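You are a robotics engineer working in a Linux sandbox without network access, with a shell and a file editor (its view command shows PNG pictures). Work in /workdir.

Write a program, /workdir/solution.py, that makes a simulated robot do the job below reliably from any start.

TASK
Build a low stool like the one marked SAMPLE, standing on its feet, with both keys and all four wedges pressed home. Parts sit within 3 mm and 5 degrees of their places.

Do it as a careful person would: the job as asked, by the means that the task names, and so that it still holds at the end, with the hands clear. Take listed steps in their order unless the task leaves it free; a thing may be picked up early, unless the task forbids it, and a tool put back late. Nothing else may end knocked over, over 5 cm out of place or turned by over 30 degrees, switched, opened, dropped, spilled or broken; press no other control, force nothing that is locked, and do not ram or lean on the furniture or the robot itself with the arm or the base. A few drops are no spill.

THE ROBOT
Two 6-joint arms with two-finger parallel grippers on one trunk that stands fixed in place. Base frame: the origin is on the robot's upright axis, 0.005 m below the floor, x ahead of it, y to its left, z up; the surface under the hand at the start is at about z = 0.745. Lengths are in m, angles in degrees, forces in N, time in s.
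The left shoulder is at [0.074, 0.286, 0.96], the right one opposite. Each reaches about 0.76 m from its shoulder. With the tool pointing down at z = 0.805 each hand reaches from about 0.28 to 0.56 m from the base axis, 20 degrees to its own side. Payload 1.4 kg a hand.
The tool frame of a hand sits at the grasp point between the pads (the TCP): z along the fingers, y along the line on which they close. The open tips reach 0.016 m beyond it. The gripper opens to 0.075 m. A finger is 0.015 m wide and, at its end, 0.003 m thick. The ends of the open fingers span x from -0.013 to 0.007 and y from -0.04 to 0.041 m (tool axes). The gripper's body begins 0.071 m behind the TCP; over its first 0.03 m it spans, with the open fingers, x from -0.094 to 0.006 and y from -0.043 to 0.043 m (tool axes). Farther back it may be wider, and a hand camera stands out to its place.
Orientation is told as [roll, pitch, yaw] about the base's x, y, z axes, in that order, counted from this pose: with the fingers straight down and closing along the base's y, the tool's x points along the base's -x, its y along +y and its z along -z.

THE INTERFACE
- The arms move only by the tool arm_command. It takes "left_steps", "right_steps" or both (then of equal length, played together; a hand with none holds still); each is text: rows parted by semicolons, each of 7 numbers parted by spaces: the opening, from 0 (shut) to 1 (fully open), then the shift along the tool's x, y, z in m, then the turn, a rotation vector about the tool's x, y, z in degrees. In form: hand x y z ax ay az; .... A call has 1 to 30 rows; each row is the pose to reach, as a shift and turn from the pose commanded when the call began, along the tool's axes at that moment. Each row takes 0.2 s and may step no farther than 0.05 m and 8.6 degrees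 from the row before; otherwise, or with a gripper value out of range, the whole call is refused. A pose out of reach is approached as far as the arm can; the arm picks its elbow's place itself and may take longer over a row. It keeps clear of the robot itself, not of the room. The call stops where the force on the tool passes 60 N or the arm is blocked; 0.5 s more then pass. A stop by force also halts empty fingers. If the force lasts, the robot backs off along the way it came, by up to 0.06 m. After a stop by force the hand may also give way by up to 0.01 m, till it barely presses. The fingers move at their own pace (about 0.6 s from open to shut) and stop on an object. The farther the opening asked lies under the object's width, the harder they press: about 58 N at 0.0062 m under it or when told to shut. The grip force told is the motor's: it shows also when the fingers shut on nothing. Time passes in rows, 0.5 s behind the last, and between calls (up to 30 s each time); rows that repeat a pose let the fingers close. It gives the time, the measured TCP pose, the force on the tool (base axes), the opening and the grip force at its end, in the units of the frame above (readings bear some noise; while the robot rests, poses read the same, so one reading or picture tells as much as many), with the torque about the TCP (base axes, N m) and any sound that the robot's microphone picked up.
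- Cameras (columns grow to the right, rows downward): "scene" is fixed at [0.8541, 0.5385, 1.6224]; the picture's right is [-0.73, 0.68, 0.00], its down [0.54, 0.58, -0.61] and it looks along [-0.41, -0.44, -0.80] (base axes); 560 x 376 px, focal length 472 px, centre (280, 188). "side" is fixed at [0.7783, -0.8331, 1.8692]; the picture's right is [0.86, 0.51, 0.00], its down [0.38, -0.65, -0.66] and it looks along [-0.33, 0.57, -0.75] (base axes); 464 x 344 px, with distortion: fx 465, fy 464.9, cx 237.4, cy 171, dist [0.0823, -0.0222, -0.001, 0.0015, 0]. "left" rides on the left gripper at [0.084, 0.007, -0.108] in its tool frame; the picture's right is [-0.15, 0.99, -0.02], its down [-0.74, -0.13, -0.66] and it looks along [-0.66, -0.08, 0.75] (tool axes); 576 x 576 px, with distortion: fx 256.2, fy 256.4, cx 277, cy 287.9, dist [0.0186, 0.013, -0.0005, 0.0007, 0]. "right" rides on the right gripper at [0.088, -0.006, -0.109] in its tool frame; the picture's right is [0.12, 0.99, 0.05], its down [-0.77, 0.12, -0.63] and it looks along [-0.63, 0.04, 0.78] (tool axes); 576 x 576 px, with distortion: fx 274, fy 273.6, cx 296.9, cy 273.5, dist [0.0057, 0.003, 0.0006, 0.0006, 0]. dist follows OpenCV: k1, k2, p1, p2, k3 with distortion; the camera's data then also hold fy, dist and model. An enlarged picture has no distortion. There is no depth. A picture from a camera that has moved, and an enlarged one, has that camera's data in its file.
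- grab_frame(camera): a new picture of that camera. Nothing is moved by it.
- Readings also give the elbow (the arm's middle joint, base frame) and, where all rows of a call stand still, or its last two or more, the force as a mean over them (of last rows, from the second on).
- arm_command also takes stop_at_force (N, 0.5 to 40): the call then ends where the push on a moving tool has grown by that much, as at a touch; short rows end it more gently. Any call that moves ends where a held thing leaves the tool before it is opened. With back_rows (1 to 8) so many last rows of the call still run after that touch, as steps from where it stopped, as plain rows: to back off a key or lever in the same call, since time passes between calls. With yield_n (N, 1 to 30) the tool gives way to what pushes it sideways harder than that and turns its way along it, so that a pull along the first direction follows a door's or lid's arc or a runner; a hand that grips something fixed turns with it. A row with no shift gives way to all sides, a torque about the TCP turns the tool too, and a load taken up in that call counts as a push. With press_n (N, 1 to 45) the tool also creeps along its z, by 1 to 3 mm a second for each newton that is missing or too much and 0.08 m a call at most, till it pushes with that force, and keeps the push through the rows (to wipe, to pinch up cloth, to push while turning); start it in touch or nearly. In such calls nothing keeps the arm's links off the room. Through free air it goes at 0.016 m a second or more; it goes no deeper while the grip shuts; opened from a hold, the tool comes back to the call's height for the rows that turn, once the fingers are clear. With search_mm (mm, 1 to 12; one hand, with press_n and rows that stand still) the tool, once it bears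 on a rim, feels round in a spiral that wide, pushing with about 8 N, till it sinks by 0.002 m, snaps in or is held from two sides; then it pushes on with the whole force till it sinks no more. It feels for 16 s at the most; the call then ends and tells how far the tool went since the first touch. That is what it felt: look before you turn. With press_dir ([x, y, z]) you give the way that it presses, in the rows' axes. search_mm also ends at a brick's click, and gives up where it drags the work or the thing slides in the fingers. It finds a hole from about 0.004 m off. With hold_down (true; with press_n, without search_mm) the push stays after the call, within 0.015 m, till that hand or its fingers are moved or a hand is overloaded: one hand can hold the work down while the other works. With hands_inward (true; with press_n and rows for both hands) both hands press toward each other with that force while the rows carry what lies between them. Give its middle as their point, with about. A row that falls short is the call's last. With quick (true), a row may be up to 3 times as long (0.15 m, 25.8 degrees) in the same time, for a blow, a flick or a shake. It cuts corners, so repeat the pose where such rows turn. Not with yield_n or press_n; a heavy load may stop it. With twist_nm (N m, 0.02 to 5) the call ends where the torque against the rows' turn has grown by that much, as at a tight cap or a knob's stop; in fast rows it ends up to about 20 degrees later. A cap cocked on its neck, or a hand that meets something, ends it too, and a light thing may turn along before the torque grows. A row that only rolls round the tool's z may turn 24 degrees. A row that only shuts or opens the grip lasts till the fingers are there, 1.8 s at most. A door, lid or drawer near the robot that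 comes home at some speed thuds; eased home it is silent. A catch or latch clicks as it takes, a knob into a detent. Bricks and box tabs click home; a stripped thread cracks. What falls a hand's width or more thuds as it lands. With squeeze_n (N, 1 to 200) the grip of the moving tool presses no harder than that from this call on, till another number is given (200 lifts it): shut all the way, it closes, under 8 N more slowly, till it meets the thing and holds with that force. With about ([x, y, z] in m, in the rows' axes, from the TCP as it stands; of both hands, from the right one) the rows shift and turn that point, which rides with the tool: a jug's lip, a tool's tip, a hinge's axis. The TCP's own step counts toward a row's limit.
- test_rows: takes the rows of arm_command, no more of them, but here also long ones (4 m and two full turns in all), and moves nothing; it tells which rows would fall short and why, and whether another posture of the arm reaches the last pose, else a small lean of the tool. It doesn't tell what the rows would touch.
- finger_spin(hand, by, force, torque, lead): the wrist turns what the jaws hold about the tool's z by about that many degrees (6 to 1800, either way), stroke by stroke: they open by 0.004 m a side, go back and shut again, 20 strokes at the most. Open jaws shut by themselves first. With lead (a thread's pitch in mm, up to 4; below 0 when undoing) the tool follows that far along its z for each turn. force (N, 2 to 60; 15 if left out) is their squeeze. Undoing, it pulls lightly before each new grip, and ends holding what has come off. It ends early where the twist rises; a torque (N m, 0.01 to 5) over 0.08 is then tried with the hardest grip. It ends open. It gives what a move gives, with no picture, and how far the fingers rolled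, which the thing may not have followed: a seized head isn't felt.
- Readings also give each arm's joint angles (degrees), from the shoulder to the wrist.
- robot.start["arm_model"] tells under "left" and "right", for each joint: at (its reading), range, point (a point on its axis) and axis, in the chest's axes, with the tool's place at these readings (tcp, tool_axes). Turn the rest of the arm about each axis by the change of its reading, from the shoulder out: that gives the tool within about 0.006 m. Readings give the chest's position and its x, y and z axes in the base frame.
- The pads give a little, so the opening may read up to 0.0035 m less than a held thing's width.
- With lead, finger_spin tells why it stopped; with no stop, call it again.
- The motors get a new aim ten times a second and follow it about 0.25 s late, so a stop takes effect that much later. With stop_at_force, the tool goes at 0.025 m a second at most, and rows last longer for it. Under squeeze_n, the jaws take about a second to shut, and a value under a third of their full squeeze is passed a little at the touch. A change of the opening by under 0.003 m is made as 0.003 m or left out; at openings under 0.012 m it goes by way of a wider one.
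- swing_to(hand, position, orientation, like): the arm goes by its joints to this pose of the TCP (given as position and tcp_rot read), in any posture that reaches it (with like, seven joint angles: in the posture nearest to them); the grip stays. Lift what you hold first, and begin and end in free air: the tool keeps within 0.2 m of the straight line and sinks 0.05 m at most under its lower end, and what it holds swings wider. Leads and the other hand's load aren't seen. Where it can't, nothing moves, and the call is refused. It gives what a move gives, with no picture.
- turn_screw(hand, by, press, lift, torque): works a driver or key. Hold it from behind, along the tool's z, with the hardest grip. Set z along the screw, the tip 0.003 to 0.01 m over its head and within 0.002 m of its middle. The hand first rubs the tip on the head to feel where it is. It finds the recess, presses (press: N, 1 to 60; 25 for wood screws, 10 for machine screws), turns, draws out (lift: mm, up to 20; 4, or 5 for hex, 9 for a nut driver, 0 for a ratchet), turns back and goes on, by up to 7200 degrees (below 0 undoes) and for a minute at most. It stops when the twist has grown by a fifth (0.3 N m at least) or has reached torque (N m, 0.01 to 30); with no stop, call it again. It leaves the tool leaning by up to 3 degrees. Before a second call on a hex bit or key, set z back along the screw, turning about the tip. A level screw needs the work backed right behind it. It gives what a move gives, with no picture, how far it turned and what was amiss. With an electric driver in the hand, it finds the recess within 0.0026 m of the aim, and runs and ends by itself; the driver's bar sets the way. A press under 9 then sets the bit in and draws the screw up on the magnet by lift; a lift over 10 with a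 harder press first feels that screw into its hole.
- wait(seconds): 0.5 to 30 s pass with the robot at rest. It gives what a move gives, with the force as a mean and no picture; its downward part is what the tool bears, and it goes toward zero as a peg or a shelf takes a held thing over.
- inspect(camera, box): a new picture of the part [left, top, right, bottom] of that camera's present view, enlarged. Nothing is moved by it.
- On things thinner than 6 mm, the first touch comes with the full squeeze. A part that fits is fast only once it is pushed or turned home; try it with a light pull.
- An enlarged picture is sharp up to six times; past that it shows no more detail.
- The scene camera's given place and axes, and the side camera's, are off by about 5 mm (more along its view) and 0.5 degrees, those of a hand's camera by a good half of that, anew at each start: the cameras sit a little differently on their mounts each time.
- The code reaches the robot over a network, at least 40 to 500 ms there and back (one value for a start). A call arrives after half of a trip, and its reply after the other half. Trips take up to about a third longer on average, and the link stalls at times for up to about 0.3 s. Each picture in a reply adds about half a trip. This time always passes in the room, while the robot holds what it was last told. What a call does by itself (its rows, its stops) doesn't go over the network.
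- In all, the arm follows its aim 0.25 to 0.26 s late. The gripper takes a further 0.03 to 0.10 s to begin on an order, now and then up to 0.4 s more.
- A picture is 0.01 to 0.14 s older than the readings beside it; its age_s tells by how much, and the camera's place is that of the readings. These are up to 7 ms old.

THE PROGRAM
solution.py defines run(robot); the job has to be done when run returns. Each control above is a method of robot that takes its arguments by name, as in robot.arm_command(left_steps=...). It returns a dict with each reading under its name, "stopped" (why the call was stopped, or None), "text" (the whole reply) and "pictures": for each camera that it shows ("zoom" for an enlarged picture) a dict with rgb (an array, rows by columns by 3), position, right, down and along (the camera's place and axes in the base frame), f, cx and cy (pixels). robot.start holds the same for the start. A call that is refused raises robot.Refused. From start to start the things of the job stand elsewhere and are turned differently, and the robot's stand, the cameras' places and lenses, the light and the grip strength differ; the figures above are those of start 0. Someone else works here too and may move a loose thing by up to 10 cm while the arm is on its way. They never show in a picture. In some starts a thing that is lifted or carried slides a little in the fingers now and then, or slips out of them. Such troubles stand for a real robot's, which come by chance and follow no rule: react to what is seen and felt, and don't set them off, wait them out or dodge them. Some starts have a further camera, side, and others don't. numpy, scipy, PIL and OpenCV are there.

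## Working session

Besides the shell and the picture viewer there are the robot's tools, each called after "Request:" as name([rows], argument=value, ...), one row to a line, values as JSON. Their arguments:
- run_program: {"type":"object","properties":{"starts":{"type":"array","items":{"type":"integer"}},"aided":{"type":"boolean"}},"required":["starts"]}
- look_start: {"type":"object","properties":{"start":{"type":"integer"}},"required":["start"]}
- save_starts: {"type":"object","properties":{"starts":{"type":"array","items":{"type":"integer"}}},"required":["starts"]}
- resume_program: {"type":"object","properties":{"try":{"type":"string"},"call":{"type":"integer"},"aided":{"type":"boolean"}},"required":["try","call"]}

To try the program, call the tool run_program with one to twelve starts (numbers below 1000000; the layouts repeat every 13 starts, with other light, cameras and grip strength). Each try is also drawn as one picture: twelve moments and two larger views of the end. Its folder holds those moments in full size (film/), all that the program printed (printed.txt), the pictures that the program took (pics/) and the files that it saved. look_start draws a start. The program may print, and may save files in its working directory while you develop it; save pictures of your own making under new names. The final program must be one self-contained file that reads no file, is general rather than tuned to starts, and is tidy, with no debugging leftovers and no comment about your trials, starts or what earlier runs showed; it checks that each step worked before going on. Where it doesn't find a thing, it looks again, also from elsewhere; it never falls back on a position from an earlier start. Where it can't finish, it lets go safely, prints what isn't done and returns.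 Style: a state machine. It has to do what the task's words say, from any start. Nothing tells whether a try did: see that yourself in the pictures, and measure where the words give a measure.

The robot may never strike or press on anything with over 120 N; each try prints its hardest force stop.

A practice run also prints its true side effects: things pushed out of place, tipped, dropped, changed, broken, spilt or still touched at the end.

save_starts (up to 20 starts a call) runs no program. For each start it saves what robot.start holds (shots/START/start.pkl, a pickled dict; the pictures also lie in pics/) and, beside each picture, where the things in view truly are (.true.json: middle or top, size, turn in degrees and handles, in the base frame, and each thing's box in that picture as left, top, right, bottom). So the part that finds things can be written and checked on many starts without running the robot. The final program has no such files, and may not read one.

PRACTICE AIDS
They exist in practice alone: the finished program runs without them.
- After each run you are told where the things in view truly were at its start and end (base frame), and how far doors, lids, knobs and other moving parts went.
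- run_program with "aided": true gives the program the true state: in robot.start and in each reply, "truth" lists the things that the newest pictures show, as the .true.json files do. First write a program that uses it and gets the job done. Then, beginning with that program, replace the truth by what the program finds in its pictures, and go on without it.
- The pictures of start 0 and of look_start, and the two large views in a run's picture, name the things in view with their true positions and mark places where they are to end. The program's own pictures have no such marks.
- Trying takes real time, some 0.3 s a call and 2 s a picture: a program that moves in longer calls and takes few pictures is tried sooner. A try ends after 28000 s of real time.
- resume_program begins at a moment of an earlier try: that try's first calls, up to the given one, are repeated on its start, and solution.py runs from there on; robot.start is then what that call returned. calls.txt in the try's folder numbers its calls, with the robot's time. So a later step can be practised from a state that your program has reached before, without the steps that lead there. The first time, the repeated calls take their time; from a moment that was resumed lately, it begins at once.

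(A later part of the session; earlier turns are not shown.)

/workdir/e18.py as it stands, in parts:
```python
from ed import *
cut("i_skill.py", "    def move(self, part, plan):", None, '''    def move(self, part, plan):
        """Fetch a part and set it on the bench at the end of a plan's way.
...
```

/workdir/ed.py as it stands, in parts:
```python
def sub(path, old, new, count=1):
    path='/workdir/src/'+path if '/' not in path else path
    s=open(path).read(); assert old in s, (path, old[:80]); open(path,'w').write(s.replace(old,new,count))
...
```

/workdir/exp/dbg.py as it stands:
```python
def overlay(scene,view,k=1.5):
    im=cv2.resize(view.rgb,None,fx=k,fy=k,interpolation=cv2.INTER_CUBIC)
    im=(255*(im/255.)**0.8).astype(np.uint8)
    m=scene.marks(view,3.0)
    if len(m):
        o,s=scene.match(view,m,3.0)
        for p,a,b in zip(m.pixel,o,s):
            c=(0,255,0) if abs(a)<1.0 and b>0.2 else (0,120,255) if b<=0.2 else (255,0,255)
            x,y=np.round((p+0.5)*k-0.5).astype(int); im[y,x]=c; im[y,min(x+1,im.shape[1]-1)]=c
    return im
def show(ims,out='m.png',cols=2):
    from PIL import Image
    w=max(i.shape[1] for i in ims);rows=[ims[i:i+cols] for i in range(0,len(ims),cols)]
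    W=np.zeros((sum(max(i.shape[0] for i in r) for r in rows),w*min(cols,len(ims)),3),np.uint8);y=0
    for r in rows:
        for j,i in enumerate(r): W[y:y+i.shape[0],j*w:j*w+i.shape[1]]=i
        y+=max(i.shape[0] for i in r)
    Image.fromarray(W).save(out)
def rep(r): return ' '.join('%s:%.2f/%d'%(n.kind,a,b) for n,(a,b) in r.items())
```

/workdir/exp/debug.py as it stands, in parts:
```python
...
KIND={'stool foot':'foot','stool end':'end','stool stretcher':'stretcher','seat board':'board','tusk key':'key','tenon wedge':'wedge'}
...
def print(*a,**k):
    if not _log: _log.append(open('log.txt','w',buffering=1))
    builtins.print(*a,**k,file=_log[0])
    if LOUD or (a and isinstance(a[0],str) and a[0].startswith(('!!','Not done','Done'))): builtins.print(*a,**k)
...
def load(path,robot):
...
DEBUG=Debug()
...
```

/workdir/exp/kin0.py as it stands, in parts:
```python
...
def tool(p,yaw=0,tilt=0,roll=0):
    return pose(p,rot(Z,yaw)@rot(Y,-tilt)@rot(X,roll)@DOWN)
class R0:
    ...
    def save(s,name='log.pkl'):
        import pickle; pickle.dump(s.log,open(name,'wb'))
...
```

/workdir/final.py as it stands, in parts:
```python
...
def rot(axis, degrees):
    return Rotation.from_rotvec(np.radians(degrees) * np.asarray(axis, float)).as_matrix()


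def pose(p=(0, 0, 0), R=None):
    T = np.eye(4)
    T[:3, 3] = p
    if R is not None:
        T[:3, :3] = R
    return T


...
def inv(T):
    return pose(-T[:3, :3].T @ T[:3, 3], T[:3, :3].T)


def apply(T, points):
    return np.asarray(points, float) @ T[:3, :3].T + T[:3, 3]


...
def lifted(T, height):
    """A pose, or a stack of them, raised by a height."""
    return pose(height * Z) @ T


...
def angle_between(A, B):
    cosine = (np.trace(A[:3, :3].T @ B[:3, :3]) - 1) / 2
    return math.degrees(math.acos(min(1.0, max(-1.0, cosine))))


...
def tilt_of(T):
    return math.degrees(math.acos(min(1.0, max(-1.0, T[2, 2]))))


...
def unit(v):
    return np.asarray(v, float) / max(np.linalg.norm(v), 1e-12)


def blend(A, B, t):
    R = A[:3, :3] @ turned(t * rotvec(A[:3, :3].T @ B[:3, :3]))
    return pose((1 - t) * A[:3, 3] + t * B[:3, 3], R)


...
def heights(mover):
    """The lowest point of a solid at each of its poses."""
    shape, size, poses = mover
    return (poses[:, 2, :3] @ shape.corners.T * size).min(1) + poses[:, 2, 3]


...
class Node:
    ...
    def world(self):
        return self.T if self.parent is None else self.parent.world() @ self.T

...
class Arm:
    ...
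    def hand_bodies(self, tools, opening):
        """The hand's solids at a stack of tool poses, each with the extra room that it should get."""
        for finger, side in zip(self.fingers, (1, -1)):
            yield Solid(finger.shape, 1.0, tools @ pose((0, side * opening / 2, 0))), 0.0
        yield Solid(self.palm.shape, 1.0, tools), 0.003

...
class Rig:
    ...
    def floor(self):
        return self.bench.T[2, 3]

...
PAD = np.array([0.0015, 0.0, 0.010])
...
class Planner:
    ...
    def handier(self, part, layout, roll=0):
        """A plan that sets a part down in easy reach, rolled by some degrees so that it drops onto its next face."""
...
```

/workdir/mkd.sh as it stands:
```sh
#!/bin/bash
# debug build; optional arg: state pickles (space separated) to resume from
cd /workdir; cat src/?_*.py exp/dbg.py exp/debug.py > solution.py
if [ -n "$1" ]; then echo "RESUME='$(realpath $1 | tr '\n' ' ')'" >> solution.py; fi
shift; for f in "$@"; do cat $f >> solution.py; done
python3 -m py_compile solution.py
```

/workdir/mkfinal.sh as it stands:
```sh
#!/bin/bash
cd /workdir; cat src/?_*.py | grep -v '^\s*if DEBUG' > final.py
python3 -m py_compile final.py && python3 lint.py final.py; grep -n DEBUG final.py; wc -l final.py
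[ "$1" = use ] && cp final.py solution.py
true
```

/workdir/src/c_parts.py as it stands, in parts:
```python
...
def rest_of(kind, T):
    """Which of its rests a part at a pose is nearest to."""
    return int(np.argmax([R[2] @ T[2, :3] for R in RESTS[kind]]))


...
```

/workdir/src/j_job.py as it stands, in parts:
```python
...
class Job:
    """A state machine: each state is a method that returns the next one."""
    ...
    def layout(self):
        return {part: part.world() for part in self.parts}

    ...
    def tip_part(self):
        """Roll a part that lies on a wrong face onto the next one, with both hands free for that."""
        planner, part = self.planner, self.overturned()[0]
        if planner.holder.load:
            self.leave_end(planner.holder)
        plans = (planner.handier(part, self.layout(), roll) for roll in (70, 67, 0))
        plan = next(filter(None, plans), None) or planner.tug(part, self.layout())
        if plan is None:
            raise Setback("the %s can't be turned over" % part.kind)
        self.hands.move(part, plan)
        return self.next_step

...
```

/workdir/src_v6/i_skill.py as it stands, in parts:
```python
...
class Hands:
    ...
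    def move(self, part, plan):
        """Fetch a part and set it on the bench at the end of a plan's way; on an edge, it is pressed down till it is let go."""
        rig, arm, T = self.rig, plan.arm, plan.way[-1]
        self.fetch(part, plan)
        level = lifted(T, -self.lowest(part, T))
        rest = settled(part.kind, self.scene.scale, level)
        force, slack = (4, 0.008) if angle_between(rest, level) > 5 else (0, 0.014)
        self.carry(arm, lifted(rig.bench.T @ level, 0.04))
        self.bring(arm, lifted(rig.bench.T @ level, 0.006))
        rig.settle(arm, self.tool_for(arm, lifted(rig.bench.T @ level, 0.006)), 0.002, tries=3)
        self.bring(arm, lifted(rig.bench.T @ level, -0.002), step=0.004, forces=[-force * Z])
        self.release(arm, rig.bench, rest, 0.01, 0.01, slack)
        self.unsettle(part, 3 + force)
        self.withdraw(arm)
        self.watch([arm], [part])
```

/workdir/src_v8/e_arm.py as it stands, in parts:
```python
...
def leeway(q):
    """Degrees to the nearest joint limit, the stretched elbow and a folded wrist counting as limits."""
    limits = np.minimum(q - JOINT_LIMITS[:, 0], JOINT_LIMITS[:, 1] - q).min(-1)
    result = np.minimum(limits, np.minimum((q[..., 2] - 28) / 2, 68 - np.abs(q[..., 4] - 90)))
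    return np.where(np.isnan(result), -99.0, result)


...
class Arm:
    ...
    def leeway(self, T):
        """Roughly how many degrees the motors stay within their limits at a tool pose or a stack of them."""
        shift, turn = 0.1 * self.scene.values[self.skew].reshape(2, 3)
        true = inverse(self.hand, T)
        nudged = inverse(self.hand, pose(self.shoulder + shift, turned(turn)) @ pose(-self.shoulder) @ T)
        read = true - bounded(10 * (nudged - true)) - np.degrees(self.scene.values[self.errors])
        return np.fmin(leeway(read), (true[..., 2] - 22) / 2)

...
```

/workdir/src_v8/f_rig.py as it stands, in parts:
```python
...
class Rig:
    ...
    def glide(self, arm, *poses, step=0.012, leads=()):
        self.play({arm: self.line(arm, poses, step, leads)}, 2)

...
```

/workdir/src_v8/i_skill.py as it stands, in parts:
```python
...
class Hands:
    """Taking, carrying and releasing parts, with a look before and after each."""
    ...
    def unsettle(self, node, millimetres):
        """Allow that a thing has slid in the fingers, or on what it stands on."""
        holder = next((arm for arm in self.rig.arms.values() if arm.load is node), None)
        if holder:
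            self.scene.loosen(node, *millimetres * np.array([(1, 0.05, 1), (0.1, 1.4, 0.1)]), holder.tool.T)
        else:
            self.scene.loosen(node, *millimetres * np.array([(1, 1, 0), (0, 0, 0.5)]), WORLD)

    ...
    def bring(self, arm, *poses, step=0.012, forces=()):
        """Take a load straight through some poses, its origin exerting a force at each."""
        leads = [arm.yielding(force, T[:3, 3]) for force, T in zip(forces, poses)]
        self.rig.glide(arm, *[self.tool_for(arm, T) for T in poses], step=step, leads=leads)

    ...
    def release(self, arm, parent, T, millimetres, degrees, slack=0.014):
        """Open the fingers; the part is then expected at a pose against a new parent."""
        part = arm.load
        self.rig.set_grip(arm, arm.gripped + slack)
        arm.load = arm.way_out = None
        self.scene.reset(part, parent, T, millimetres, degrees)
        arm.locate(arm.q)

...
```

```bash
cd /workdir && rm -rf src_v9 && cp -r src src_v9 && awk '/STATE tip_part/{p=1} /STATE recover|STATE next_step/{p=0} p' runs/074_start74/log.txt | cut -c1-190 | head -90; cat looks.py; cat exp/tipspy.py
```

```text
STATE tip_part call 129 real 201 cpu 38 scale 0.939 floor 736.2
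  tip options 169 [3.5 3.7 3.8 3.9 3.9]
 PLAN foot right at [-10.3   0.   11.3] close z tilt 0 to [613.4  62.1 743.9] 33
  look 37 [131] R foot 1.00/67 e[-2.1  0.6  0.8] z0.0 t90  r:chi1/1.1mm   low: 
  look 38 [133] R foot 0.99/87 e[-2.2  0.6  0.8] z0.0 t90  r:chi1/0.9mm   low: 
  look 39 [137] R foot 0.99/79 e[-2.1  0.8  1.8] z42.0 t90  r:chi0/0.7mm   low: 
  look 40 [139] R foot 0.96/75 e[-2.8  0.1  1.8] z38.0 t21  r:chi1/1.3mm   low: 
  look 41 [145] R foot 0.06/105 e[18.4 25.5 -8.5] z0.0 t37  r:chi1/0.4mm   low: 
Setback in tip_part: the foot isn't where it should be
!! [145] the foot isn't where it should be ['tip_part', 'move', 'watch'] []
STATE tip_part call 161 real 246 cpu 46 scale 0.939 floor 736.2
  tip options 0 []
  tip options 227 [5.2 5.5 5.9 6.  6. ]
 PLAN foot left at [-10.3 -46.9  11.3] close z tilt 0 to [613.4  62.1 744.9] 33
  look 46 [163] L foot 1.00/85 e[-1.8 -0.3  1. ] z0.0 t90  l:chi1/1.5mm   low: 
  look 47 [165] L foot 1.00/110 e[-1.7 -0.3  1. ] z0.0 t90  l:chi1/1.4mm   low: 
  look 48 [169] L foot 0.99/90 e[-1.7  0.4  1.6] z42.0 t90  l:chi1/0.4mm   low: 
  look 49 [171] L foot 0.99/87 e[-2.  -0.4  1.7] z38.0 t23  l:chi1/1.2mm   low: 
  look 50 [177] L foot 0.07/140 e[  0.1  30.3 -10.4] z0.0 t55  l:chi0/0.8mm   low: 
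Setback in tip_part: the foot isn't where it should be
!! [177] the foot isn't where it should be ['tip_part', 'move', 'watch'] []
STATE tip_part call 193 real 294 cpu 54 scale 0.939 floor 736.2
  tip options 0 []
  tip options 0 []
  tip options 319 [7.9 7.9 8.1 8.1 8.3]
 PLAN foot left at [-10.3  23.5  11.3] close z tilt 0 to [468.  416.8 757. ] 89
  look 55 [195] L foot 0.95/82 e[-1.1 -0.2  1. ] z0.0 t90  l:chi2/1.7mm   low: 
  look 56 [197] L foot 0.96/72 e[-1.2 -0.2  1. ] z0.0 t90  l:chi2/1.3mm   low: wedge:0.47/7
  look 57 [201] L foot 0.90/61 e[-1.5  0.3  1.7] z40.0 t90  l:chi2/1.8mm   low: 
  look 58 [203] L foot 0.99/63 e[-1.6  0.4  2. ] z38.0 t90  l:chi3/2.2mm   low: 
  look 59 [209] L foot 1.00/78 e[-2.3  0.5  1. ] z0.0 t90  l:chi1/0.7mm   low: 
STATE tip_part call 211 real 320 cpu 58 scale 0.939 floor 736.3
  tip options 204 [3.3 3.4 3.4 3.5 3.5]
 PLAN foot left at [-10.3 -46.9  11.3] close z tilt 0 to [587.3  53.3 744. ] 6
  look 61 [213] L foot 1.00/93 e[-2.2  0.2  1. ] z0.0 t90  l:chi1/0.7mm   low: 
  look 62 [215] L foot 1.00/104 e[-2.2  0.3  1. ] z0.0 t90  l:chi1/0.4mm   low: 
  look 63 [219] L foot 0.99/102 e[-2.5  0.7  1.5] z41.0 t90  l:chi2/0.9mm   low: 
  look 64 [221] L foot 1.00/99 e[-1.9  0.3  0.8] z41.0 t20  l:chi3/2.6mm   low: 
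  look 65 [226] L foot 0.03/131 e[12.1 13.2 -8.4] z0.0 t37  l:chi2/1.6mm   low: 
Setback in tip_part: the foot isn't where it should be
!! [226] the foot isn't where it should be ['tip_part', 'move', 'watch'] []
STATE tip_part call 334 real 511 cpu 82 scale 0.939 floor 736.4
  look 98 [338] L end 0.91/81 e[-1.3  1.3  1.5] z6.0 t0  l:chi2/1.0mm   low: 
  tip options 0 []
  tip options 116 [9.3 9.3 9.4 9.4 9.4]
 PLAN stretcher right at [-23.5   7.5  20.7] close z tilt 0 to [623.   44.8 741.8] 120
  look 99 [341] R stretcher 0.99/94 e[0.4 3.3 1.6] z0.0 t90  r:chi3/1.3mm   low: 
  look 100 [343] R stretcher 0.90/93 e[0.4 3.3 1.5] z0.0 t90  r:chi2/0.5mm   low: 
  look 101 [347] R stretcher 0.93/106 e[0.5 3.2 1.2] z34.0 t89  r:chi1/1.0mm   low: 
   MOVED stretcher in right tool 0.61->0.89/107 [-0.2 -2.   0. ] [ 0.1 -0.  -1.4] shoved
  look 102 [349] R stretcher 0.89/125 e[-1.9  1.8  1.9] z29.0 t155  r:chi3/2.2mm   low: 
  look 103 [356] R stretcher 0.09/117 e[-25.8 -10.6  10.9] z0.0 t90  r:chi1/0.9mm   low: 
Setback in tip_part: the stretcher isn't where it should be
!! [356] the stretcher isn't where it should be ['tip_part', 'move', 'watch'] []
STATE tip_part call 372 real 562 cpu 92 scale 0.939 floor 736.2
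  tip options 0 []
  tip options 151 [10.3 10.6 10.6 10.7 10.8]
 PLAN stretcher left at [-23.5   7.5  20.7] close z tilt 0 to [ 660.8 -108.5  741.6] 39
  look 108 [374] L stretcher 0.99/110 e[-1.6  1.6  1.5] z0.0 t90  l:chi3/2.0mm   low: 
  look 109 [376] L stretcher 0.97/135 e[-1.6  1.7  1.5] z0.0 t90  l:chi3/1.3mm   low: wedge:0.43/7 wedge:0.46/8
  look 110 [380] L stretcher 0.97/151 e[-1.3  1.7  0.7] z34.0 t90  l:chi6/2.2mm   low: 
  look 111 [382] L stretcher 0.91/138 e[-1.4  2.5  1.5] z32.0 t25  l:chi0/1.0mm   low: 
  look 112 [387] L stretcher 0.11/129 e[-16.7  21.2  11. ] z0.0 t90  l:chi3/1.7mm   low: 
Setback in tip_part: the stretcher isn't where it should be
!! [387] the stretcher isn't where it should be ['tip_part', 'move', 'watch'] []
STATE tip_part call 404 real 606 cpu 103 scale 0.939 floor 736.3
  tip options 0 []
  tip options 115 [9.5 9.5 9.6 9.6 9.6]
 PLAN stretcher right at [-23.5   7.5  20.7] close z tilt 0 to [623.   44.8 741.7] 120
  look 117 [406] R stretcher 1.00/94 e[-1.3  2.4  1.3] z0.0 t90  r:chi7/3.1mm   low: 
  look 118 [408] R stretcher 0.88/103 e[-1.2  2.4  0.7] z0.0 t90  r:chi1/0.6mm   low: 
  look 119 [413] R stretcher 0.88/99 e[-0.7  2.4  0.3] z32.0 t90  r:chi1/1.1mm   low: 
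  look 120 [415] R stretcher 0.87/99 e[-1.4  2.8  0.8] z34.0 t24  r:chi0/0.6mm   low: 
  look 121 [420] R stretcher 0.10/115 e[-23.8  -9.6  10.2] z0.0 t90  r:chi1/0.8mm   low: 
Setback in tip_part: the stretcher isn't where it should be
!! [420] the stretcher isn't where it should be ['tip_part', 'move', 'watch'] []
STATE tip_part call 436 real 646 cpu 112 scale 0.939 floor 735.5
  tip options 0 []
  tip options 154 [ 9.9 10.2 10.2 10.4 10.4]
 PLAN stretcher left at [-23.5   7.5  20.7] close z tilt 0 to [ 660.8 -108.5  740.9] 39
  look 126 [438] L stretcher 0.99/104 e[-1.4  2.5  0.8] z0.0 t90  l:chi2/1.5mm   low: 
  look 127 [440] L stretcher 0.91/140 e[-1.4  2.5  0.8] z0.0 t90  l:chi4/1.6mm   low: wedge:0.39/8 wedge:0.54/8
   MOVED stretcher in left tool 0.90->0.95/145 [ 0.2  0.  -0. ] [ 0.  0. -0.] slid_down
  look 128 [445] L stretcher 0.95/143 e[-1.3  2.3  0.3] z44.0 t90  l:chi2/1.0mm   low: 
   MOVED stretcher in left tool 0.50->0.93/141 [-0.8 -4.2  0. ] [ 0.3 -0.  -2.2] shoved
  look 129 [447] L stretcher 0.93/155 e[-0.1  2.4  0.3] z27.0 t155  l:chi2/2.1mm   low: 
  look 130 [453] L stretcher 0.97/126 e[-12.2  13.5  -1.8] z0.0 t160  l:chi1/0.5mm   low: 
import sys
from PIL import Image
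# usage: looks.py run look[:view] ...   -> tiles, 3 per row
d=sys.argv[1]; ims=[]
for k in sys.argv[2:]:
    n,_,v=k.partition(':'); im=Image.open('runs/%s/look%03d.jpg'%(d,int(n)))
    for j in (map(int,v) if v else range(im.width//576)):
        ims.append(im.crop((576*(j%3),576*(j//3),576*(j%3+1),576*(j//3+1))))
M=Image.new('RGB',(576*min(3,len(ims)),576*((len(ims)+2)//3)))
for j,i in enumerate(ims): M.paste(i,(576*(j%3),576*(j//3)))
M.save('m.png')


def spy(self,arm,part,tag):
    robot=self.rig.robot; robot.grab_frame(camera='scene')
    x=min([x for x in robot.truth if KIND.get(x['name'])==part.kind],key=lambda x:np.linalg.norm(x['centre']-arm.tool.T[:3,3]))
    low=min(heights(b)[0] for b,_ in arm.hand_bodies(arm.tool.T[None],arm.width))
    d=unit(arm.tool.T[:3,2]*(1,1,0))
    print('!!  %-8s tilt %s low %.1f top %.1f along %.1f | tip along %.1f finger low %.1f pitch %.1f F %s w %.1f'%(tag,x.get('tilt'),1000*(x['foot_top_z'][0]-DEBUG.z0),1000*(x['foot_top_z'][1]-DEBUG.z0),1000*(np.array(x['centre'])-P0[0])@d,1000*(apply(arm.tool.T,(0,0,.016))-P0[0])@d,1000*(low-self.rig.floor()),tilt_of(arm.tool.T)-90,arm.force,arm.width*1000))
P0=[0]
def move(self, part, plan):
    rig, arm, T = self.rig, plan.arm, plan.way[-1]
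    self.fetch(part, plan)
    level = lifted(T, -self.lowest(part, T))
    rest = settled(part.kind, self.scene.scale, level)
    force = 4 if angle_between(rest, level) > 5 else 0
    self.carry(arm, lifted(rig.bench.T @ level, 0.04))
    self.bring(arm, lifted(rig.bench.T @ level, 0.006))
    rig.settle(arm, self.tool_for(arm, lifted(rig.bench.T @ level, 0.006)), 0.002, tries=3)
    P0[0]=self.middle(part)
    print('!! pad at',apply(inv(part.T),PAD)*1000)
    spy(self,arm,part,'above')
    self.bring(arm, lifted(rig.bench.T @ level, -0.002), step=0.004, forces=[-force * Z])
    spy(self,arm,part,'down')
    self.release(arm, rig.bench, rest, 0.01, 0.01)
    spy(self,arm,part,'open14')
    self.unsettle(part, 3 + force)
    self.withdraw(arm); spy(self,arm,part,'out')
    if force: raise SystemError('stop')
    self.watch([arm],[part])
Hands.move=move
```

```bash
cd /workdir && grep -n "FLEX\|^FRICTION\|^STIFF" src/*.py | head; sed -n '/    def yielding/,/    def bodies/p' src/e_arm.py | head -50; sed -n '/    def glide(/,/    def sink/p' src/f_rig.py; grep -n "^3[45][0-9] " runs/074_start74/readings.txt | tail -9; grep -n "^4[45][0-9] " runs/074_start74/readings.txt | tail -9; ls runs/074_start74/*.pkl | tr '\n' ' ' | sed 's/runs.074_start74.//g'
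```

```text
src/e_arm.py:14:FRICTION = np.array([0.08, 0.24, 0.08, 0.42, 0.52, 0.55])
src/e_arm.py:16:STIFFNESS = np.array([360.0, 360.0, 370.0, 21.0, 21.0, 21.0])
src/e_arm.py:17:FLEX = 6000.0  # newtons per metre by which the links bend beyond what the motors read
src/f_rig.py:299:            left = arm.tool.T[2, 3] + force / FLEX - level
src/f_rig.py:307:            if DEBUG: print('      sink left %.1f force %s'%(1000*(arm.tool.T[2, 3]+force/FLEX-level),arm.force),'side',(arm.tool.T-start)[:2,3]*1000)
src/j_job.py:682:        pin.T = pin.T @ pose(min(arm.tool.T[2, 3] + arm.force[2] / FLEX - over(0)[2, 3], 0) * Z)
    def yielding(self, force, point):
        """The angles by which the command must lead the joints for a point of the tool to push with a force."""
        return np.degrees(self.levers(point).T @ force / STIFFNESS)

    def bearing(self, T, force, point):
        """The pose and lead with which a point of the tool yields to a force upward only, from a pose."""
        lead = self.yielding(force, point)
        return lifted(T, -self.levers(point)[2] @ np.radians(lead)), lead

    def hand_bodies(self, tools, opening):
        """The hand's solids at a stack of tool poses, each with the extra room that it should get."""
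        for finger, side in zip(self.fingers, (1, -1)):
            yield Solid(finger.shape, 1.0, tools @ pose((0, side * opening / 2, 0))), 0.0
        yield Solid(self.palm.shape, 1.0, tools), 0.003

    def bodies(self, path, opening, carried=()):
    def glide(self, arm, *poses, step=0.012, leads=()):
        self.play({arm: self.line(arm, poses, step, leads)}, 2)

    def glide_both(self, goals, step):
        """Move both tools straight to their poses, each with a lead, arriving together."""
        plans = {arm: self.line(arm, [T], step, [lead]) for arm, (T, lead) in goals.items()}
        count = max(map(len, plans.values()))
        self.play({arm: [rows[i * len(rows) // count] for i in range(count)] for arm, rows in plans.items()}, 2)

    def settle(self, arm, T, tolerance, points=None, tries=4):
        """In free air, repeat a move till the tool, or what it brings to some points, is within a tolerance."""
        points = np.atleast_2d(T[:3, 3] if points is None else points)
        for attempt in range(tries):
            if arm.force[2] > TOUCH:
                raise Setback("the %s hand bears on something" % arm.hand)
            arm.trim(1 / (attempt + 1.6))
            miss = np.linalg.norm(apply(arm.tool.T @ inv(T), points) - points, axis=1).max()
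            if miss < tolerance and angle_between(arm.tool.T, T) < 0.8:
                return
            self.glide(arm, T)

    def sink(self, arm, point, level, limit, way=-Z):
184:350 arm_command rows [('r', 5)] r p[644.4   7.9 760.4] F[-5.5 -1.8  1.6] w40.6 g55
185:351 arm_command rows [('r', 3)] r p[642.4  13.5 763.3] F[-1.9 -0.6 -0.6] w40.6 g55
186:352 arm_command rows [('r', 3)] r p[640.8  14.8 762.5] F[ 3.1  0.8 -2.7] w40.6 g54
187:353 arm_command rows [('r', 5)] r p[643.3  12.3 753.1] F[-5.9 -2.3  5.1] w40.6 g55
188:354 arm_command rows [('r', 4)] r p[645.5  13.6 760.1] F[-1.9 -0.5  5.7] w55.2 g0
189:355 arm_command rows [('r', 6)] r p[607.9  -5.6 780.2] F[ 3.4  1.5 -3.1] w55.4 g0
190:357 arm_command rows [('l', 6)] l p[ 297.   339.6 1019.6] F[-1.8 -1.6 -1.7] w32.5 g0
191:358 arm_command rows [('l', 6)] l p[ 297.8  339.5 1020.6] F[-2.3 -0.7 -2.9] w32.5 g0
192:359 arm_command rows [('r', 6)] r p[609.1  -4.9 781.3] F[ 2.3  0.8 -0.8] w55.4 g0
232:444 arm_command rows [('l', 6)] l p[634.6  77.6 813.9] F[-0.8  0.3 -3.7] w40.6 g55
233:446 arm_command rows [('l', 30)] l p[ 632.3 -123.5  806.3] F[-1.9  1.2  0.2] w40.3 g55
234:448 arm_command rows [('l', 5)] l p[ 633.4 -125.2  780.7] F[-4.9  4.6  1.4] w40.3 g55
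235:449 arm_command rows [('l', 3)] l p[ 632.  -125.5  781.1] F[ 4.8 -3.7 -4.5] w40.3 g54
236:450 arm_command rows [('l', 4)] l p[ 634.  -122.5  772.4] F[-5.5  4.7  4.3] w40.3 g55
237:451 arm_command rows [('l', 4)] l p[ 635.2 -124.2  778.5] F[-0.3  0.2  1.4] w55.2 g0
238:452 arm_command rows [('l', 6)] l p[610.1 -94.6 802.8] F[ 3.5 -3.6 -3.5] w55.4 g0
239:456 arm_command rows [('l', 26)] l p[441.4 105.8 897.4] F[ 3.  -1.6 -0. ] w38.4 g0
240:458 arm_command rows [('l', 5)] l p[443.2  99.4 867.3] F[-0.   0.6  1. ] w38.4 g0
state_028.pkl state_049.pkl state_061.pkl state_067.pkl state_069.pkl state_077.pkl state_096.pkl state_110.pkl state_116.pkl state_118.pkl state_127.pkl state_145.pkl state_149.pkl state_151.pkl state_159.pkl state_177.pkl state_181.pkl state_183.pkl state_191.pkl state_209.pkl state_226.pkl state_231.pkl state_233.pkl state_241.pkl state_259.pkl state_269.pkl state_286.pkl state_299.pkl state_309.pkl state_314.pkl state_323.pkl state_325.pkl state_332.pkl state_356.pkl state_360.pkl state_362.pkl state_370.pkl state_387.pkl state_391.pkl state_393.pkl state_402.pkl state_420.pkl state_424.pkl state_426.pkl state_434.pkl state_453.pkl state_465.pkl state_477.pkl state_503.pkl state_513.pkl state_524.pkl state_538.pkl state_566.pkl 
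```

```bash
cd /workdir && python3 looks.py 074_start74 40:0 41:0 50:0 111:0 112:0 130:0 && python3 -c "
from PIL import Image
im=Image.open('m.png'); im.resize((im.width*3//4,im.height*3//4)).save('m.png')"
```

```text
(no output)
```

View /workdir/m.png

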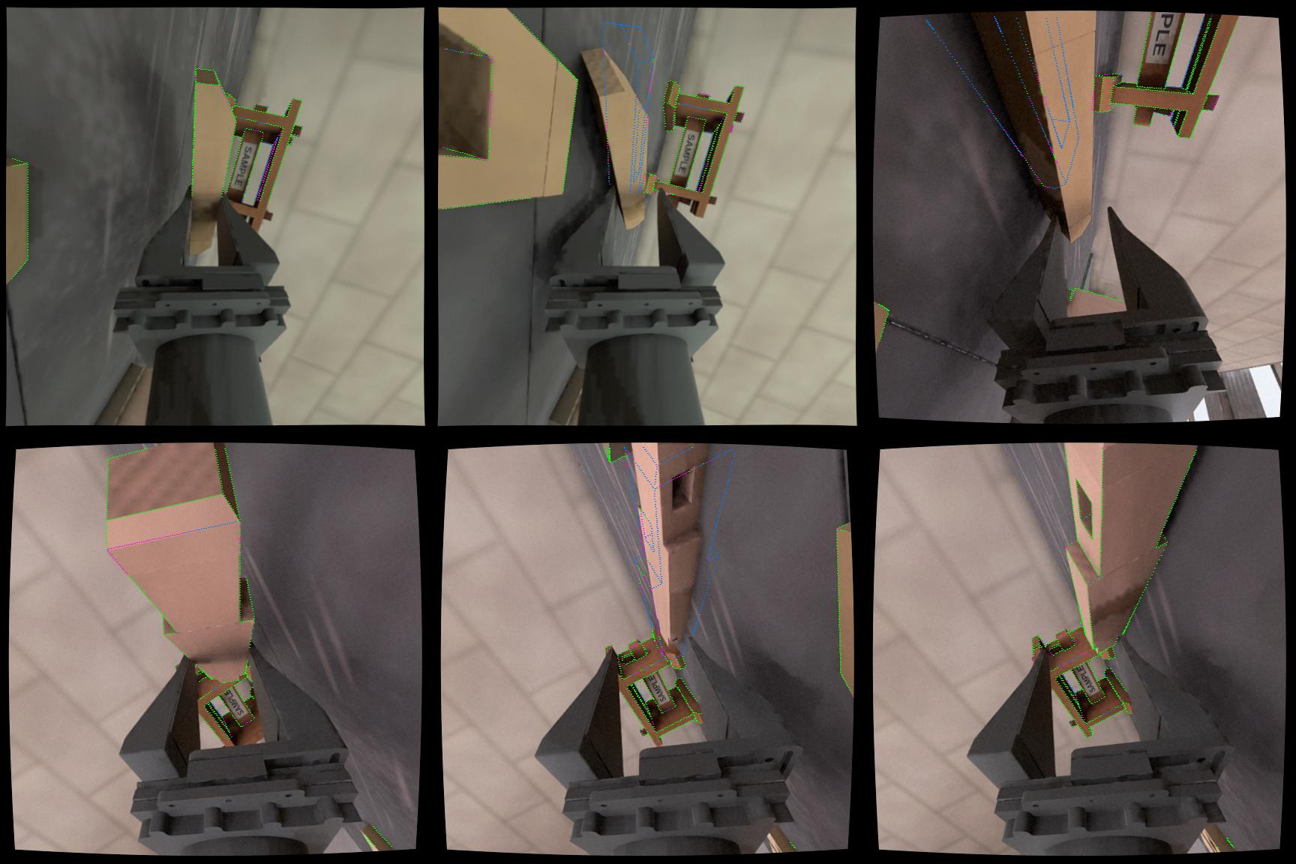

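```bash
cd /workdir && cat > /tmp/e.py <<'EOF'
from ed import sub
sub('i_skill.py','''    def move(self, part, plan):''','''    def slip_out(self, arm):
        """Draw the lower finger from under a part along the bench, steepening it so that the part slides off."""
        T = arm.tool.T
        up = T[:3, 1] * np.sign(T[2, 1])
        tip, ahead, slope = apply(T, 0.016 * Z) - arm.width / 2 * up, unit(up * (1, 1, 0)), np.degrees(np.arccos(up[2]))
        goals = (pose(tip - 0.03 * ahead, rot(np.cross(Z, ahead), share * (48 - slope))) @ pose(-tip) @ T
                 for share in (1, 0.7, 0.4, 0))
        self.rig.glide(arm, next((goal for goal in goals if arm.leeway(goal) > 0), T), step=0.008, leads=[arm.lead])

    def move(self, part, plan):''')
sub('i_skill.py','''        self.release(arm, rig.bench, rest, 0.01, 0.01)
        self.unsettle(part, 3 + force)
''','''        self.release(arm, rig.bench, rest, 0.01, 0.01)
        if force:
            self.slip_out(arm)
        self.unsettle(part, 3 + force)
''')
sub('j_job.py','''        plans = (planner.handier(part, self.layout(), roll) for roll in (70, 67, 0))
''','''        onto_narrow_face = (part.kind, rest_of(part.kind, part.world())) in (("stretcher", 1), ("foot", 2))
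        rolls = (70, 67, 0) if onto_narrow_face else (55, 45, 0)
        plans = (planner.handier(part, self.layout(), roll) for roll in rolls)
''')
EOF
PYTHONPATH=$PYTHONPATH:. python3 /tmp/e.py; sed -n '/    def set_grip/,/^$/p;/    def relax/,/^$/p' src/f_rig.py; sed -n '/    def trim/,/^$/p' src/e_arm.py
```

```text
    def relax(self, *arms):
        """Take the load off some tools without moving them."""
        for rebound in (0.35, 0.0):
            aims = {arm: np.linspace(arm.aim, arm.q + rebound * (arm.q - arm.aim), 5)[1:] for arm in arms}
            self.play({arm: [(aim, 0 * arm.lean) for aim in aims[arm]] for arm in arms}, 2)
        for arm in arms:
            arm.lead = np.zeros(6)

    def set_grip(self, arm, opening, hold=3):
        arm.grip = min(1.0, opening / FULL_OPENING)
        self.play({arm: [(arm.aim, arm.lean)]}, hold)
    def trim(self, gain=1.0):
        """At rest in free air: correct the reckoned command by the reading."""
        self.aim = self.aim + gain * (self.q + FRICTION * self.lean - self.aim)
```

```bash
cd /workdir && cat > /tmp/e.py <<'EOF'
from ed import sub
sub('i_skill.py','''        force = 4 if angle_between(rest, level) > 5 else 0
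''','''        force, slack = (4, 0.034) if angle_between(rest, level) > 5 else (0, 0.014)
''')
sub('i_skill.py','''        self.release(arm, rig.bench, rest, 0.01, 0.01)
''','''        self.release(arm, rig.bench, rest, 0.01, 0.01, slack)
''')
EOF
PYTHONPATH=$PYTHONPATH:. python3 /tmp/e.py; ./mkfinal.sh
cat > exp/stoptip.py <<'EOF'


_next2=Job.next_step
def next_step(self):
    st=_next2(self)
    if st.__name__ not in ('tip_part','search'):
        print('!! upright [%d]'%self.rig.robot.n); return None
    return st
Job.next_step=next_step
_slip=Hands.slip_out
def slip_out(self,arm):
    def spy(tag):
        robot=self.rig.robot; robot.grab_frame(camera='scene')
        x=min([x for x in robot.truth if x['name'] in KIND],key=lambda x:np.linalg.norm(x['centre']-arm.tool.T[:3,3]))
        low=min(heights(b)[0] for b,_ in arm.hand_bodies(arm.tool.T[None],arm.width))
        print('!!  %-6s %s tilt %s at %s finger low %.1f pitch %.1f F %s'%(tag,x['name'],x.get('tilt'),np.array(x['centre'])*1000,1000*(low-self.rig.floor()),tilt_of(arm.tool.T)-90,arm.force))
    spy('open'); _slip(self,arm); spy('out')
Hands.slip_out=slip_out
EOF
./mkd.sh runs/074_start74/state_127.pkl exp/stoptip.py
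```

```text
3257 final.py
```

Request:
resume_program(try="074_start74", call=127, aided=true)

```text
start 74: the program ran to its end; ended at 268 s after 22 calls; force stops 0; side effects: none; picture: runs/075_start74/film.png
truly, at the start (base frame, m): stool stretcher middle [0.499, -0.057, 0.756], turned 94.0 degrees; stool end middle [0.617, -0.261, 0.808], turned -86.0 degrees; stool foot middle [0.632, 0.052, 0.746], turned -91.0 degrees; seat board middle [0.513, 0.24, 0.743], turned 12.0 degrees; tusk key middle [0.488, -0.298, 0.769], turned -86.0 degrees; stool end middle [0.622, -0.336, 0.808], turned -86.0 degrees; stool foot middle [0.519, 0.443, 0.746], turned -89.0 degrees; seat board middle [0.504, 0.338, 0.743], turned 0.0 degrees; tusk key middle [0.492, -0.355, 0.769], turned -86.0 degrees; tenon wedge middle [0.433, -0.258, 0.759], turned -86.0 degrees; tenon wedge middle [0.436, -0.303, 0.759], turned -86.0 degrees; tenon wedge middle [0.439, -0.348, 0.759], turned -86.0 degrees; tenon wedge middle [0.442, -0.393, 0.759], turned -86.0 degrees
truly, at the end (base frame, m): stool stretcher middle [0.606, -0.439, 0.756], turned 2.0 degrees; stool end middle [0.617, -0.261, 0.808], turned -86.0 degrees; stool foot middle [0.613, 0.061, 0.746], turned -146.0 degrees; seat board middle [0.513, 0.24, 0.743], turned 12.0 degrees; tusk key middle [0.488, -0.298, 0.769], turned -86.0 degrees; stool end middle [0.622, -0.336, 0.808], turned -86.0 degrees; stool foot middle [0.442, 0.045, 0.746], turned -90.0 degrees; seat board middle [0.504, 0.338, 0.743], turned 0.0 degrees; tusk key middle [0.492, -0.355, 0.769], turned -86.0 degrees; tenon wedge middle [0.433, -0.258, 0.759], turned -86.0 degrees; tenon wedge middle [0.436, -0.303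, 0.759], turned -86.0 degrees; tenon wedge middle [0.439, -0.348, 0.759], turned -86.0 degrees; tenon wedge middle [0.442, -0.393, 0.759], turned -86.0 degrees; sample stool middle [0.899, 0.103, 0.817], turned -95.0 degrees
!!  open   stool foot tilt 15 at [619.  64. 751.] finger low -1.7 pitch 33.5 F [-5.4 -4.   7.1]
!!  out    stool foot tilt 0 at [613.  61. 746.] finger low -0.3 pitch 46.4 F [ 1.9  1.3 -1.2]
!! upright [149]
```

```bash
cd /workdir && ./mkd.sh runs/074_start74/state_332.pkl exp/stoptip.py
```

```text
(no output)
```

Request:
resume_program(try="074_start74", call=332, aided=true)

```text
start 74: the program ran to its end; ended at 605 s after 24 calls; force stops 0; side effects: none; picture: runs/076_start74/film.png
truly, at the start (base frame, m): stool stretcher middle [0.499, -0.057, 0.756], turned 94.0 degrees; stool end middle [0.617, -0.261, 0.808], turned -86.0 degrees; stool foot middle [0.632, 0.052, 0.746], turned -91.0 degrees; seat board middle [0.513, 0.24, 0.743], turned 12.0 degrees; tusk key middle [0.488, -0.298, 0.769], turned -86.0 degrees; stool end middle [0.622, -0.336, 0.808], turned -86.0 degrees; stool foot middle [0.519, 0.443, 0.746], turned -89.0 degrees; seat board middle [0.504, 0.338, 0.743], turned 0.0 degrees; tusk key middle [0.492, -0.355, 0.769], turned -86.0 degrees; tenon wedge middle [0.433, -0.258, 0.759], turned -86.0 degrees; tenon wedge middle [0.436, -0.303, 0.759], turned -86.0 degrees; tenon wedge middle [0.439, -0.348, 0.759], turned -86.0 degrees; tenon wedge middle [0.442, -0.393, 0.759], turned -86.0 degrees
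truly, at the end (base frame, m): stool stretcher middle [0.622, -0.435, 0.756], turned 44.0 degrees; stool end middle [0.443, 0.105, 0.81], turned -91.0 degrees; stool foot middle [0.445, -0.133, 0.746], turned 91.0 degrees; seat board middle [0.513, 0.24, 0.743], turned 12.0 degrees; tusk key middle [0.488, -0.298, 0.769], turned -86.0 degrees; stool end middle [0.622, -0.336, 0.808], turned -86.0 degrees; stool foot middle [0.442, 0.105, 0.746], turned -91.0 degrees; seat board middle [0.504, 0.338, 0.743], turned 0.0 degrees; tusk key middle [0.492, -0.355, 0.769], turned -86.0 degrees; tenon wedge middle [0.433, -0.258, 0.759], turned -86.0 degrees; tenon wedge middle [0.436, -0.303, 0.759], turned -86.0 degrees; tenon wedge middle [0.439, -0.348, 0.759], turned -86.0 degrees; tenon wedge middle [0.442, -0.393, 0.759], turned -86.0 degrees
!! [341] the stretcher isn't where it should be ['tip_part', 'move', 'fetch'] []
!! lost stretcher [345]
!! found stretcher moved 12 turned 91 up [ -0.  -0. 100.] low -0 [354]
!! upright [356]
```

```bash
cd /workdir && for r in 065_start37 066_start3 067_start6; do grep -h "^RESUME=" runs/$r/solution.py | tail -1; done; ./mkd.sh runs/060_start56/state_325.pkl exp/stoptip.py
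```

```text
RESUME='/workdir/runs/059_start56/state_233.pkl /workdir/runs/059_start56/state_323.pkl /workdir/runs/059_start56/state_444.pkl /workdir/runs/047_start37/state_153.pkl /workdir/runs/046_start3/state_168.pkl '
RESUME='/workdir/runs/046_start3/state_168.pkl /workdir/runs/046_start6/state_090.pkl /workdir/runs/046_start8/state_214.pkl '
RESUME='/workdir/runs/046_start3/state_168.pkl /workdir/runs/046_start6/state_090.pkl /workdir/runs/046_start8/state_214.pkl '
```

Request:
resume_program(try="060_start56", call=325, aided=true)

```text
start 56: the program ran to its end; ended at 732 s after 132 calls; force stops 0; side effects: none; picture: runs/077_start56/film.png
truly, at the start (base frame, m): stool stretcher middle [0.63, 0.028, 0.763], turned -162.0 degrees; stool end middle [0.637, -0.086, 0.816], turned -77.0 degrees; stool foot middle [0.438, 0.346, 0.754], turned 0.0 degrees; seat board middle [0.516, 0.183, 0.751], turned 0.0 degrees; tusk key middle [0.516, -0.144, 0.777], turned -77.0 degrees; stool end middle [0.654, -0.16, 0.816], turned -77.0 degrees; stool foot middle [0.404, 0.596, 0.754], turned -36.0 degrees; seat board middle [0.438, 0.502, 0.751], turned 26.0 degrees; tusk key middle [0.528, -0.199, 0.777], turned -77.0 degrees; tenon wedge middle [0.455, -0.112, 0.767], turned -77.0 degrees; tenon wedge middle [0.465, -0.156, 0.767], turned -77.0 degrees; tenon wedge middle [0.475, -0.201, 0.767], turned -77.0 degrees; tenon wedge middle [0.485, -0.245, 0.767], turned -77.0 degrees
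truly, at the end (base frame, m): 
!!  open   stool stretcher tilt 90 at [652.  -5. 754.] finger low -3.8 pitch 13.5 F [-2.5  0.8  7.7]
!!  out    stool stretcher tilt 90 at [652.  -5. 754.] finger low -0.5 pitch 32.3 F [ 1.  -0.2 -1.8]
!! [347] the stretcher isn't where it should be ['tip_part', 'move', 'watch'] []
!! lost stretcher [351]
!! found stretcher moved 12 turned 90 up [ -0. 100.   0.] low -0 [362]
!!  open   stool stretcher tilt 90 at [561. 110. 754.] finger low -3.0 pitch 16.6 F [-4.2 -2.1  8.1]
!!  out    stool stretcher tilt 90 at [561. 110. 754.] finger low -0.9 pitch 39.3 F [-3.8 -1.5  2.8]
!! [383] the stretcher isn't where it should be ['tip_part', 'move', 'watch'] []
!! lost stretcher [387]
!! found stretcher moved 13 turned 90 up [ -0. 100.   0.] low -0 [398]
!!  open   stool stretcher tilt 90 at [366. 666. 754.] finger low -2.7 pitch 14.9 F [-3.1 -2.3 13.6]
!!  out    stool stretcher tilt 90 at [366. 666. 754.] finger low 0.1 pitch 42.9 F [ 0.1  0.6 -2.2]
!! [420] the stretcher isn't where it should be ['tip_part', 'move', 'watch'] []
!! lost stretcher [424]
!! found stretcher moved 42 turned 90 up [   0. -100.   -0.] low -0 [434]
!!  open   stool stretcher tilt 159 at [646.  14. 766.] finger low -3.7 pitch 17.1 F [-2.2  0.3  8. ]
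!!  out    stool stretcher tilt 159 at [646.  14. 766.] finger low -0.5 pitch 37.2 F [ 0.2 -1.3  1. ]
!! upright [457]
```

```bash
cd /workdir && ./mkd.sh runs/074_start67/state_200.pkl exp/stoptip.py
```

```text
(no output)
```

Request:
resume_program(try="074_start67", call=200, aided=true)

```text
start 67: the program ran to its end; ended at 527 s after 136 calls; force stops 0; side effects: none; picture: runs/078_start67/film.png
truly, at the start (base frame, m): stool stretcher middle [0.605, 0.14, 0.758], turned -99.0 degrees; stool end middle [0.622, -0.1, 0.81], turned -83.0 degrees; stool foot middle [0.477, 0.062, 0.748], turned 9.0 degrees; seat board middle [0.53, 0.407, 0.746], turned 35.0 degrees; tusk key middle [0.495, -0.144, 0.771], turned -83.0 degrees; stool end middle [0.631, -0.173, 0.81], turned -83.0 degrees; stool foot middle [0.385, 0.656, 0.748], turned -111.0 degrees; seat board middle [0.493, 0.553, 0.746], turned 12.0 degrees; tusk key middle [0.501, -0.2, 0.771], turned -83.0 degrees; tenon wedge middle [0.439, -0.107, 0.761], turned -83.0 degrees; tenon wedge middle [0.444, -0.152, 0.761], turned -83.0 degrees; tenon wedge middle [0.45, -0.196, 0.761], turned -83.0 degrees; tenon wedge middle [0.455, -0.24, 0.761], turned -83.0 degrees
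truly, at the end (base frame, m): stool stretcher middle [0.632, 0.305, 0.758], turned -137.0 degrees; stool end middle [0.417, 0.201, 0.811], turned -81.0 degrees; stool foot middle [0.417, 0.201, 0.748], turned 100.0 degrees; seat board middle [0.53, 0.407, 0.746], turned 35.0 degrees; tusk key middle [0.495, -0.144, 0.771], turned -83.0 degrees; stool end middle [0.631, -0.173, 0.81], turned -83.0 degrees; stool foot middle [0.457, -0.026, 0.748], turned -80.0 degrees; seat board middle [0.493, 0.553, 0.746], turned 12.0 degrees; tusk key middle [0.501, -0.2, 0.771], turned -83.0 degrees; tenon wedge middle [0.439, -0.107, 0.761], turned -83.0 degrees; tenon wedge middle [0.444, -0.152, 0.761], turned -83.0 degrees; tenon wedge middle [0.45, -0.196, 0.761], turned -83.0 degrees; tenon wedge middle [0.455, -0.24, 0.761], turned -83.0 degrees; sample stool middle [0.876, 0.287, 0.818], turned -76.0 degrees
!!  open   stool stretcher tilt 90 at [591. 192. 748.] finger low -2.3 pitch 16.5 F [-1.4 -1.6  5.2]
!!  out    stool stretcher tilt 90 at [591. 192. 748.] finger low -0.4 pitch 45.5 F [-3.  -3.1  3.1]
!! [227] the stretcher isn't where it should be ['tip_part', 'move', 'watch'] []
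!! lost stretcher [231]
!! found stretcher moved 13 turned 90 up [ -0. 100.   0.] low -0 [242]
!!  open   stool stretcher tilt 90 at [422. 702. 748.] finger low -0.9 pitch 16.2 F [-1.4 -4.   8.9]
!!  out    stool stretcher tilt 90 at [422. 702. 748.] finger low 1.4 pitch 45.6 F [ 0.5  0.6 -2. ]
!! [264] the stretcher isn't where it should be ['tip_part', 'move', 'watch'] []
!! lost stretcher [268]
!! found stretcher moved 41 turned 90 up [  -0. -100.   -0.] low -0 [277]
!!  open   stool stretcher tilt 90 at [649. 286. 748.] finger low -2.2 pitch 15.2 F [-4.8  0.7  9.7]
!!  out    stool stretcher tilt 90 at [649. 286. 748.] finger low 0.4 pitch 44.6 F [ 1.4 -0.6 -1.4]
!! [298] the stretcher isn't where it should be ['tip_part', 'move', 'watch'] []
!! lost stretcher [302]
!! found stretcher moved 13 turned 90 up [  0. 100.  -0.] low -0 [313]
!!  open   stool stretcher tilt 161 at [637. 301. 760.] finger low -1.4 pitch 17.9 F [-4.2  1.2  6.1]
!!  out    stool stretcher tilt 180 at [632. 305. 758.] finger low 0.0 pitch 40.9 F [ 1.4 -0.9 -0.8]
!! upright [336]
```

```bash
cd /workdir && cat > /tmp/e.py <<'EOF'
from ed import sub
sub('i_skill.py','''        self.bring(arm, lifted(rig.bench.T @ level, -0.002), step=0.004, forces=[-force * Z])
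''','''        self.bring(arm, lifted(rig.bench.T @ blend(level, rest, 0.3), -0.002), step=0.004, forces=[-force * Z])
''')
EOF
PYTHONPATH=$PYTHONPATH:. python3 /tmp/e.py
cat > exp/stoptip.py <<'EOF'


_next2=Job.next_step
def next_step(self):
    st=_next2(self)
    if st.__name__ not in ('tip_part','search'):
        print('!! upright [%d]'%self.rig.robot.n); return None
    return st
Job.next_step=next_step
def spy(self,arm,tag):
    robot=self.rig.robot; robot.grab_frame(camera='scene')
    x=min([x for x in robot.truth if x['name'] in KIND],key=lambda x:np.linalg.norm(x['centre']-arm.tool.T[:3,3]))
    low=min(heights(b)[0] for b,_ in arm.hand_bodies(arm.tool.T[None],arm.width))
    print('!!  %-5s tilt %s low %.1f at %s finger low %.1f pitch %.1f F %s'%(tag,x.get('tilt'),1000*(x['foot_top_z'][0]-DEBUG.z0),np.array(x['centre'])*1000,1000*(low-self.rig.floor()),tilt_of(arm.tool.T)-90,arm.force))
_slip=Hands.slip_out
def slip_out(self,arm):
    spy(self,arm,'open'); _slip(self,arm); spy(self,arm,'out')
Hands.slip_out=slip_out
_rel=Hands.release
def release(self,arm,*a):
    if a[-1]==0.034: print('!! pad',apply(inv(arm.load.T),PAD)*1000); spy(self,arm,'down')
    _rel(self,arm,*a)
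Hands.release=release
EOF
./mkd.sh runs/060_start56/state_325.pkl exp/stoptip.py
```

```text
(no output)
```

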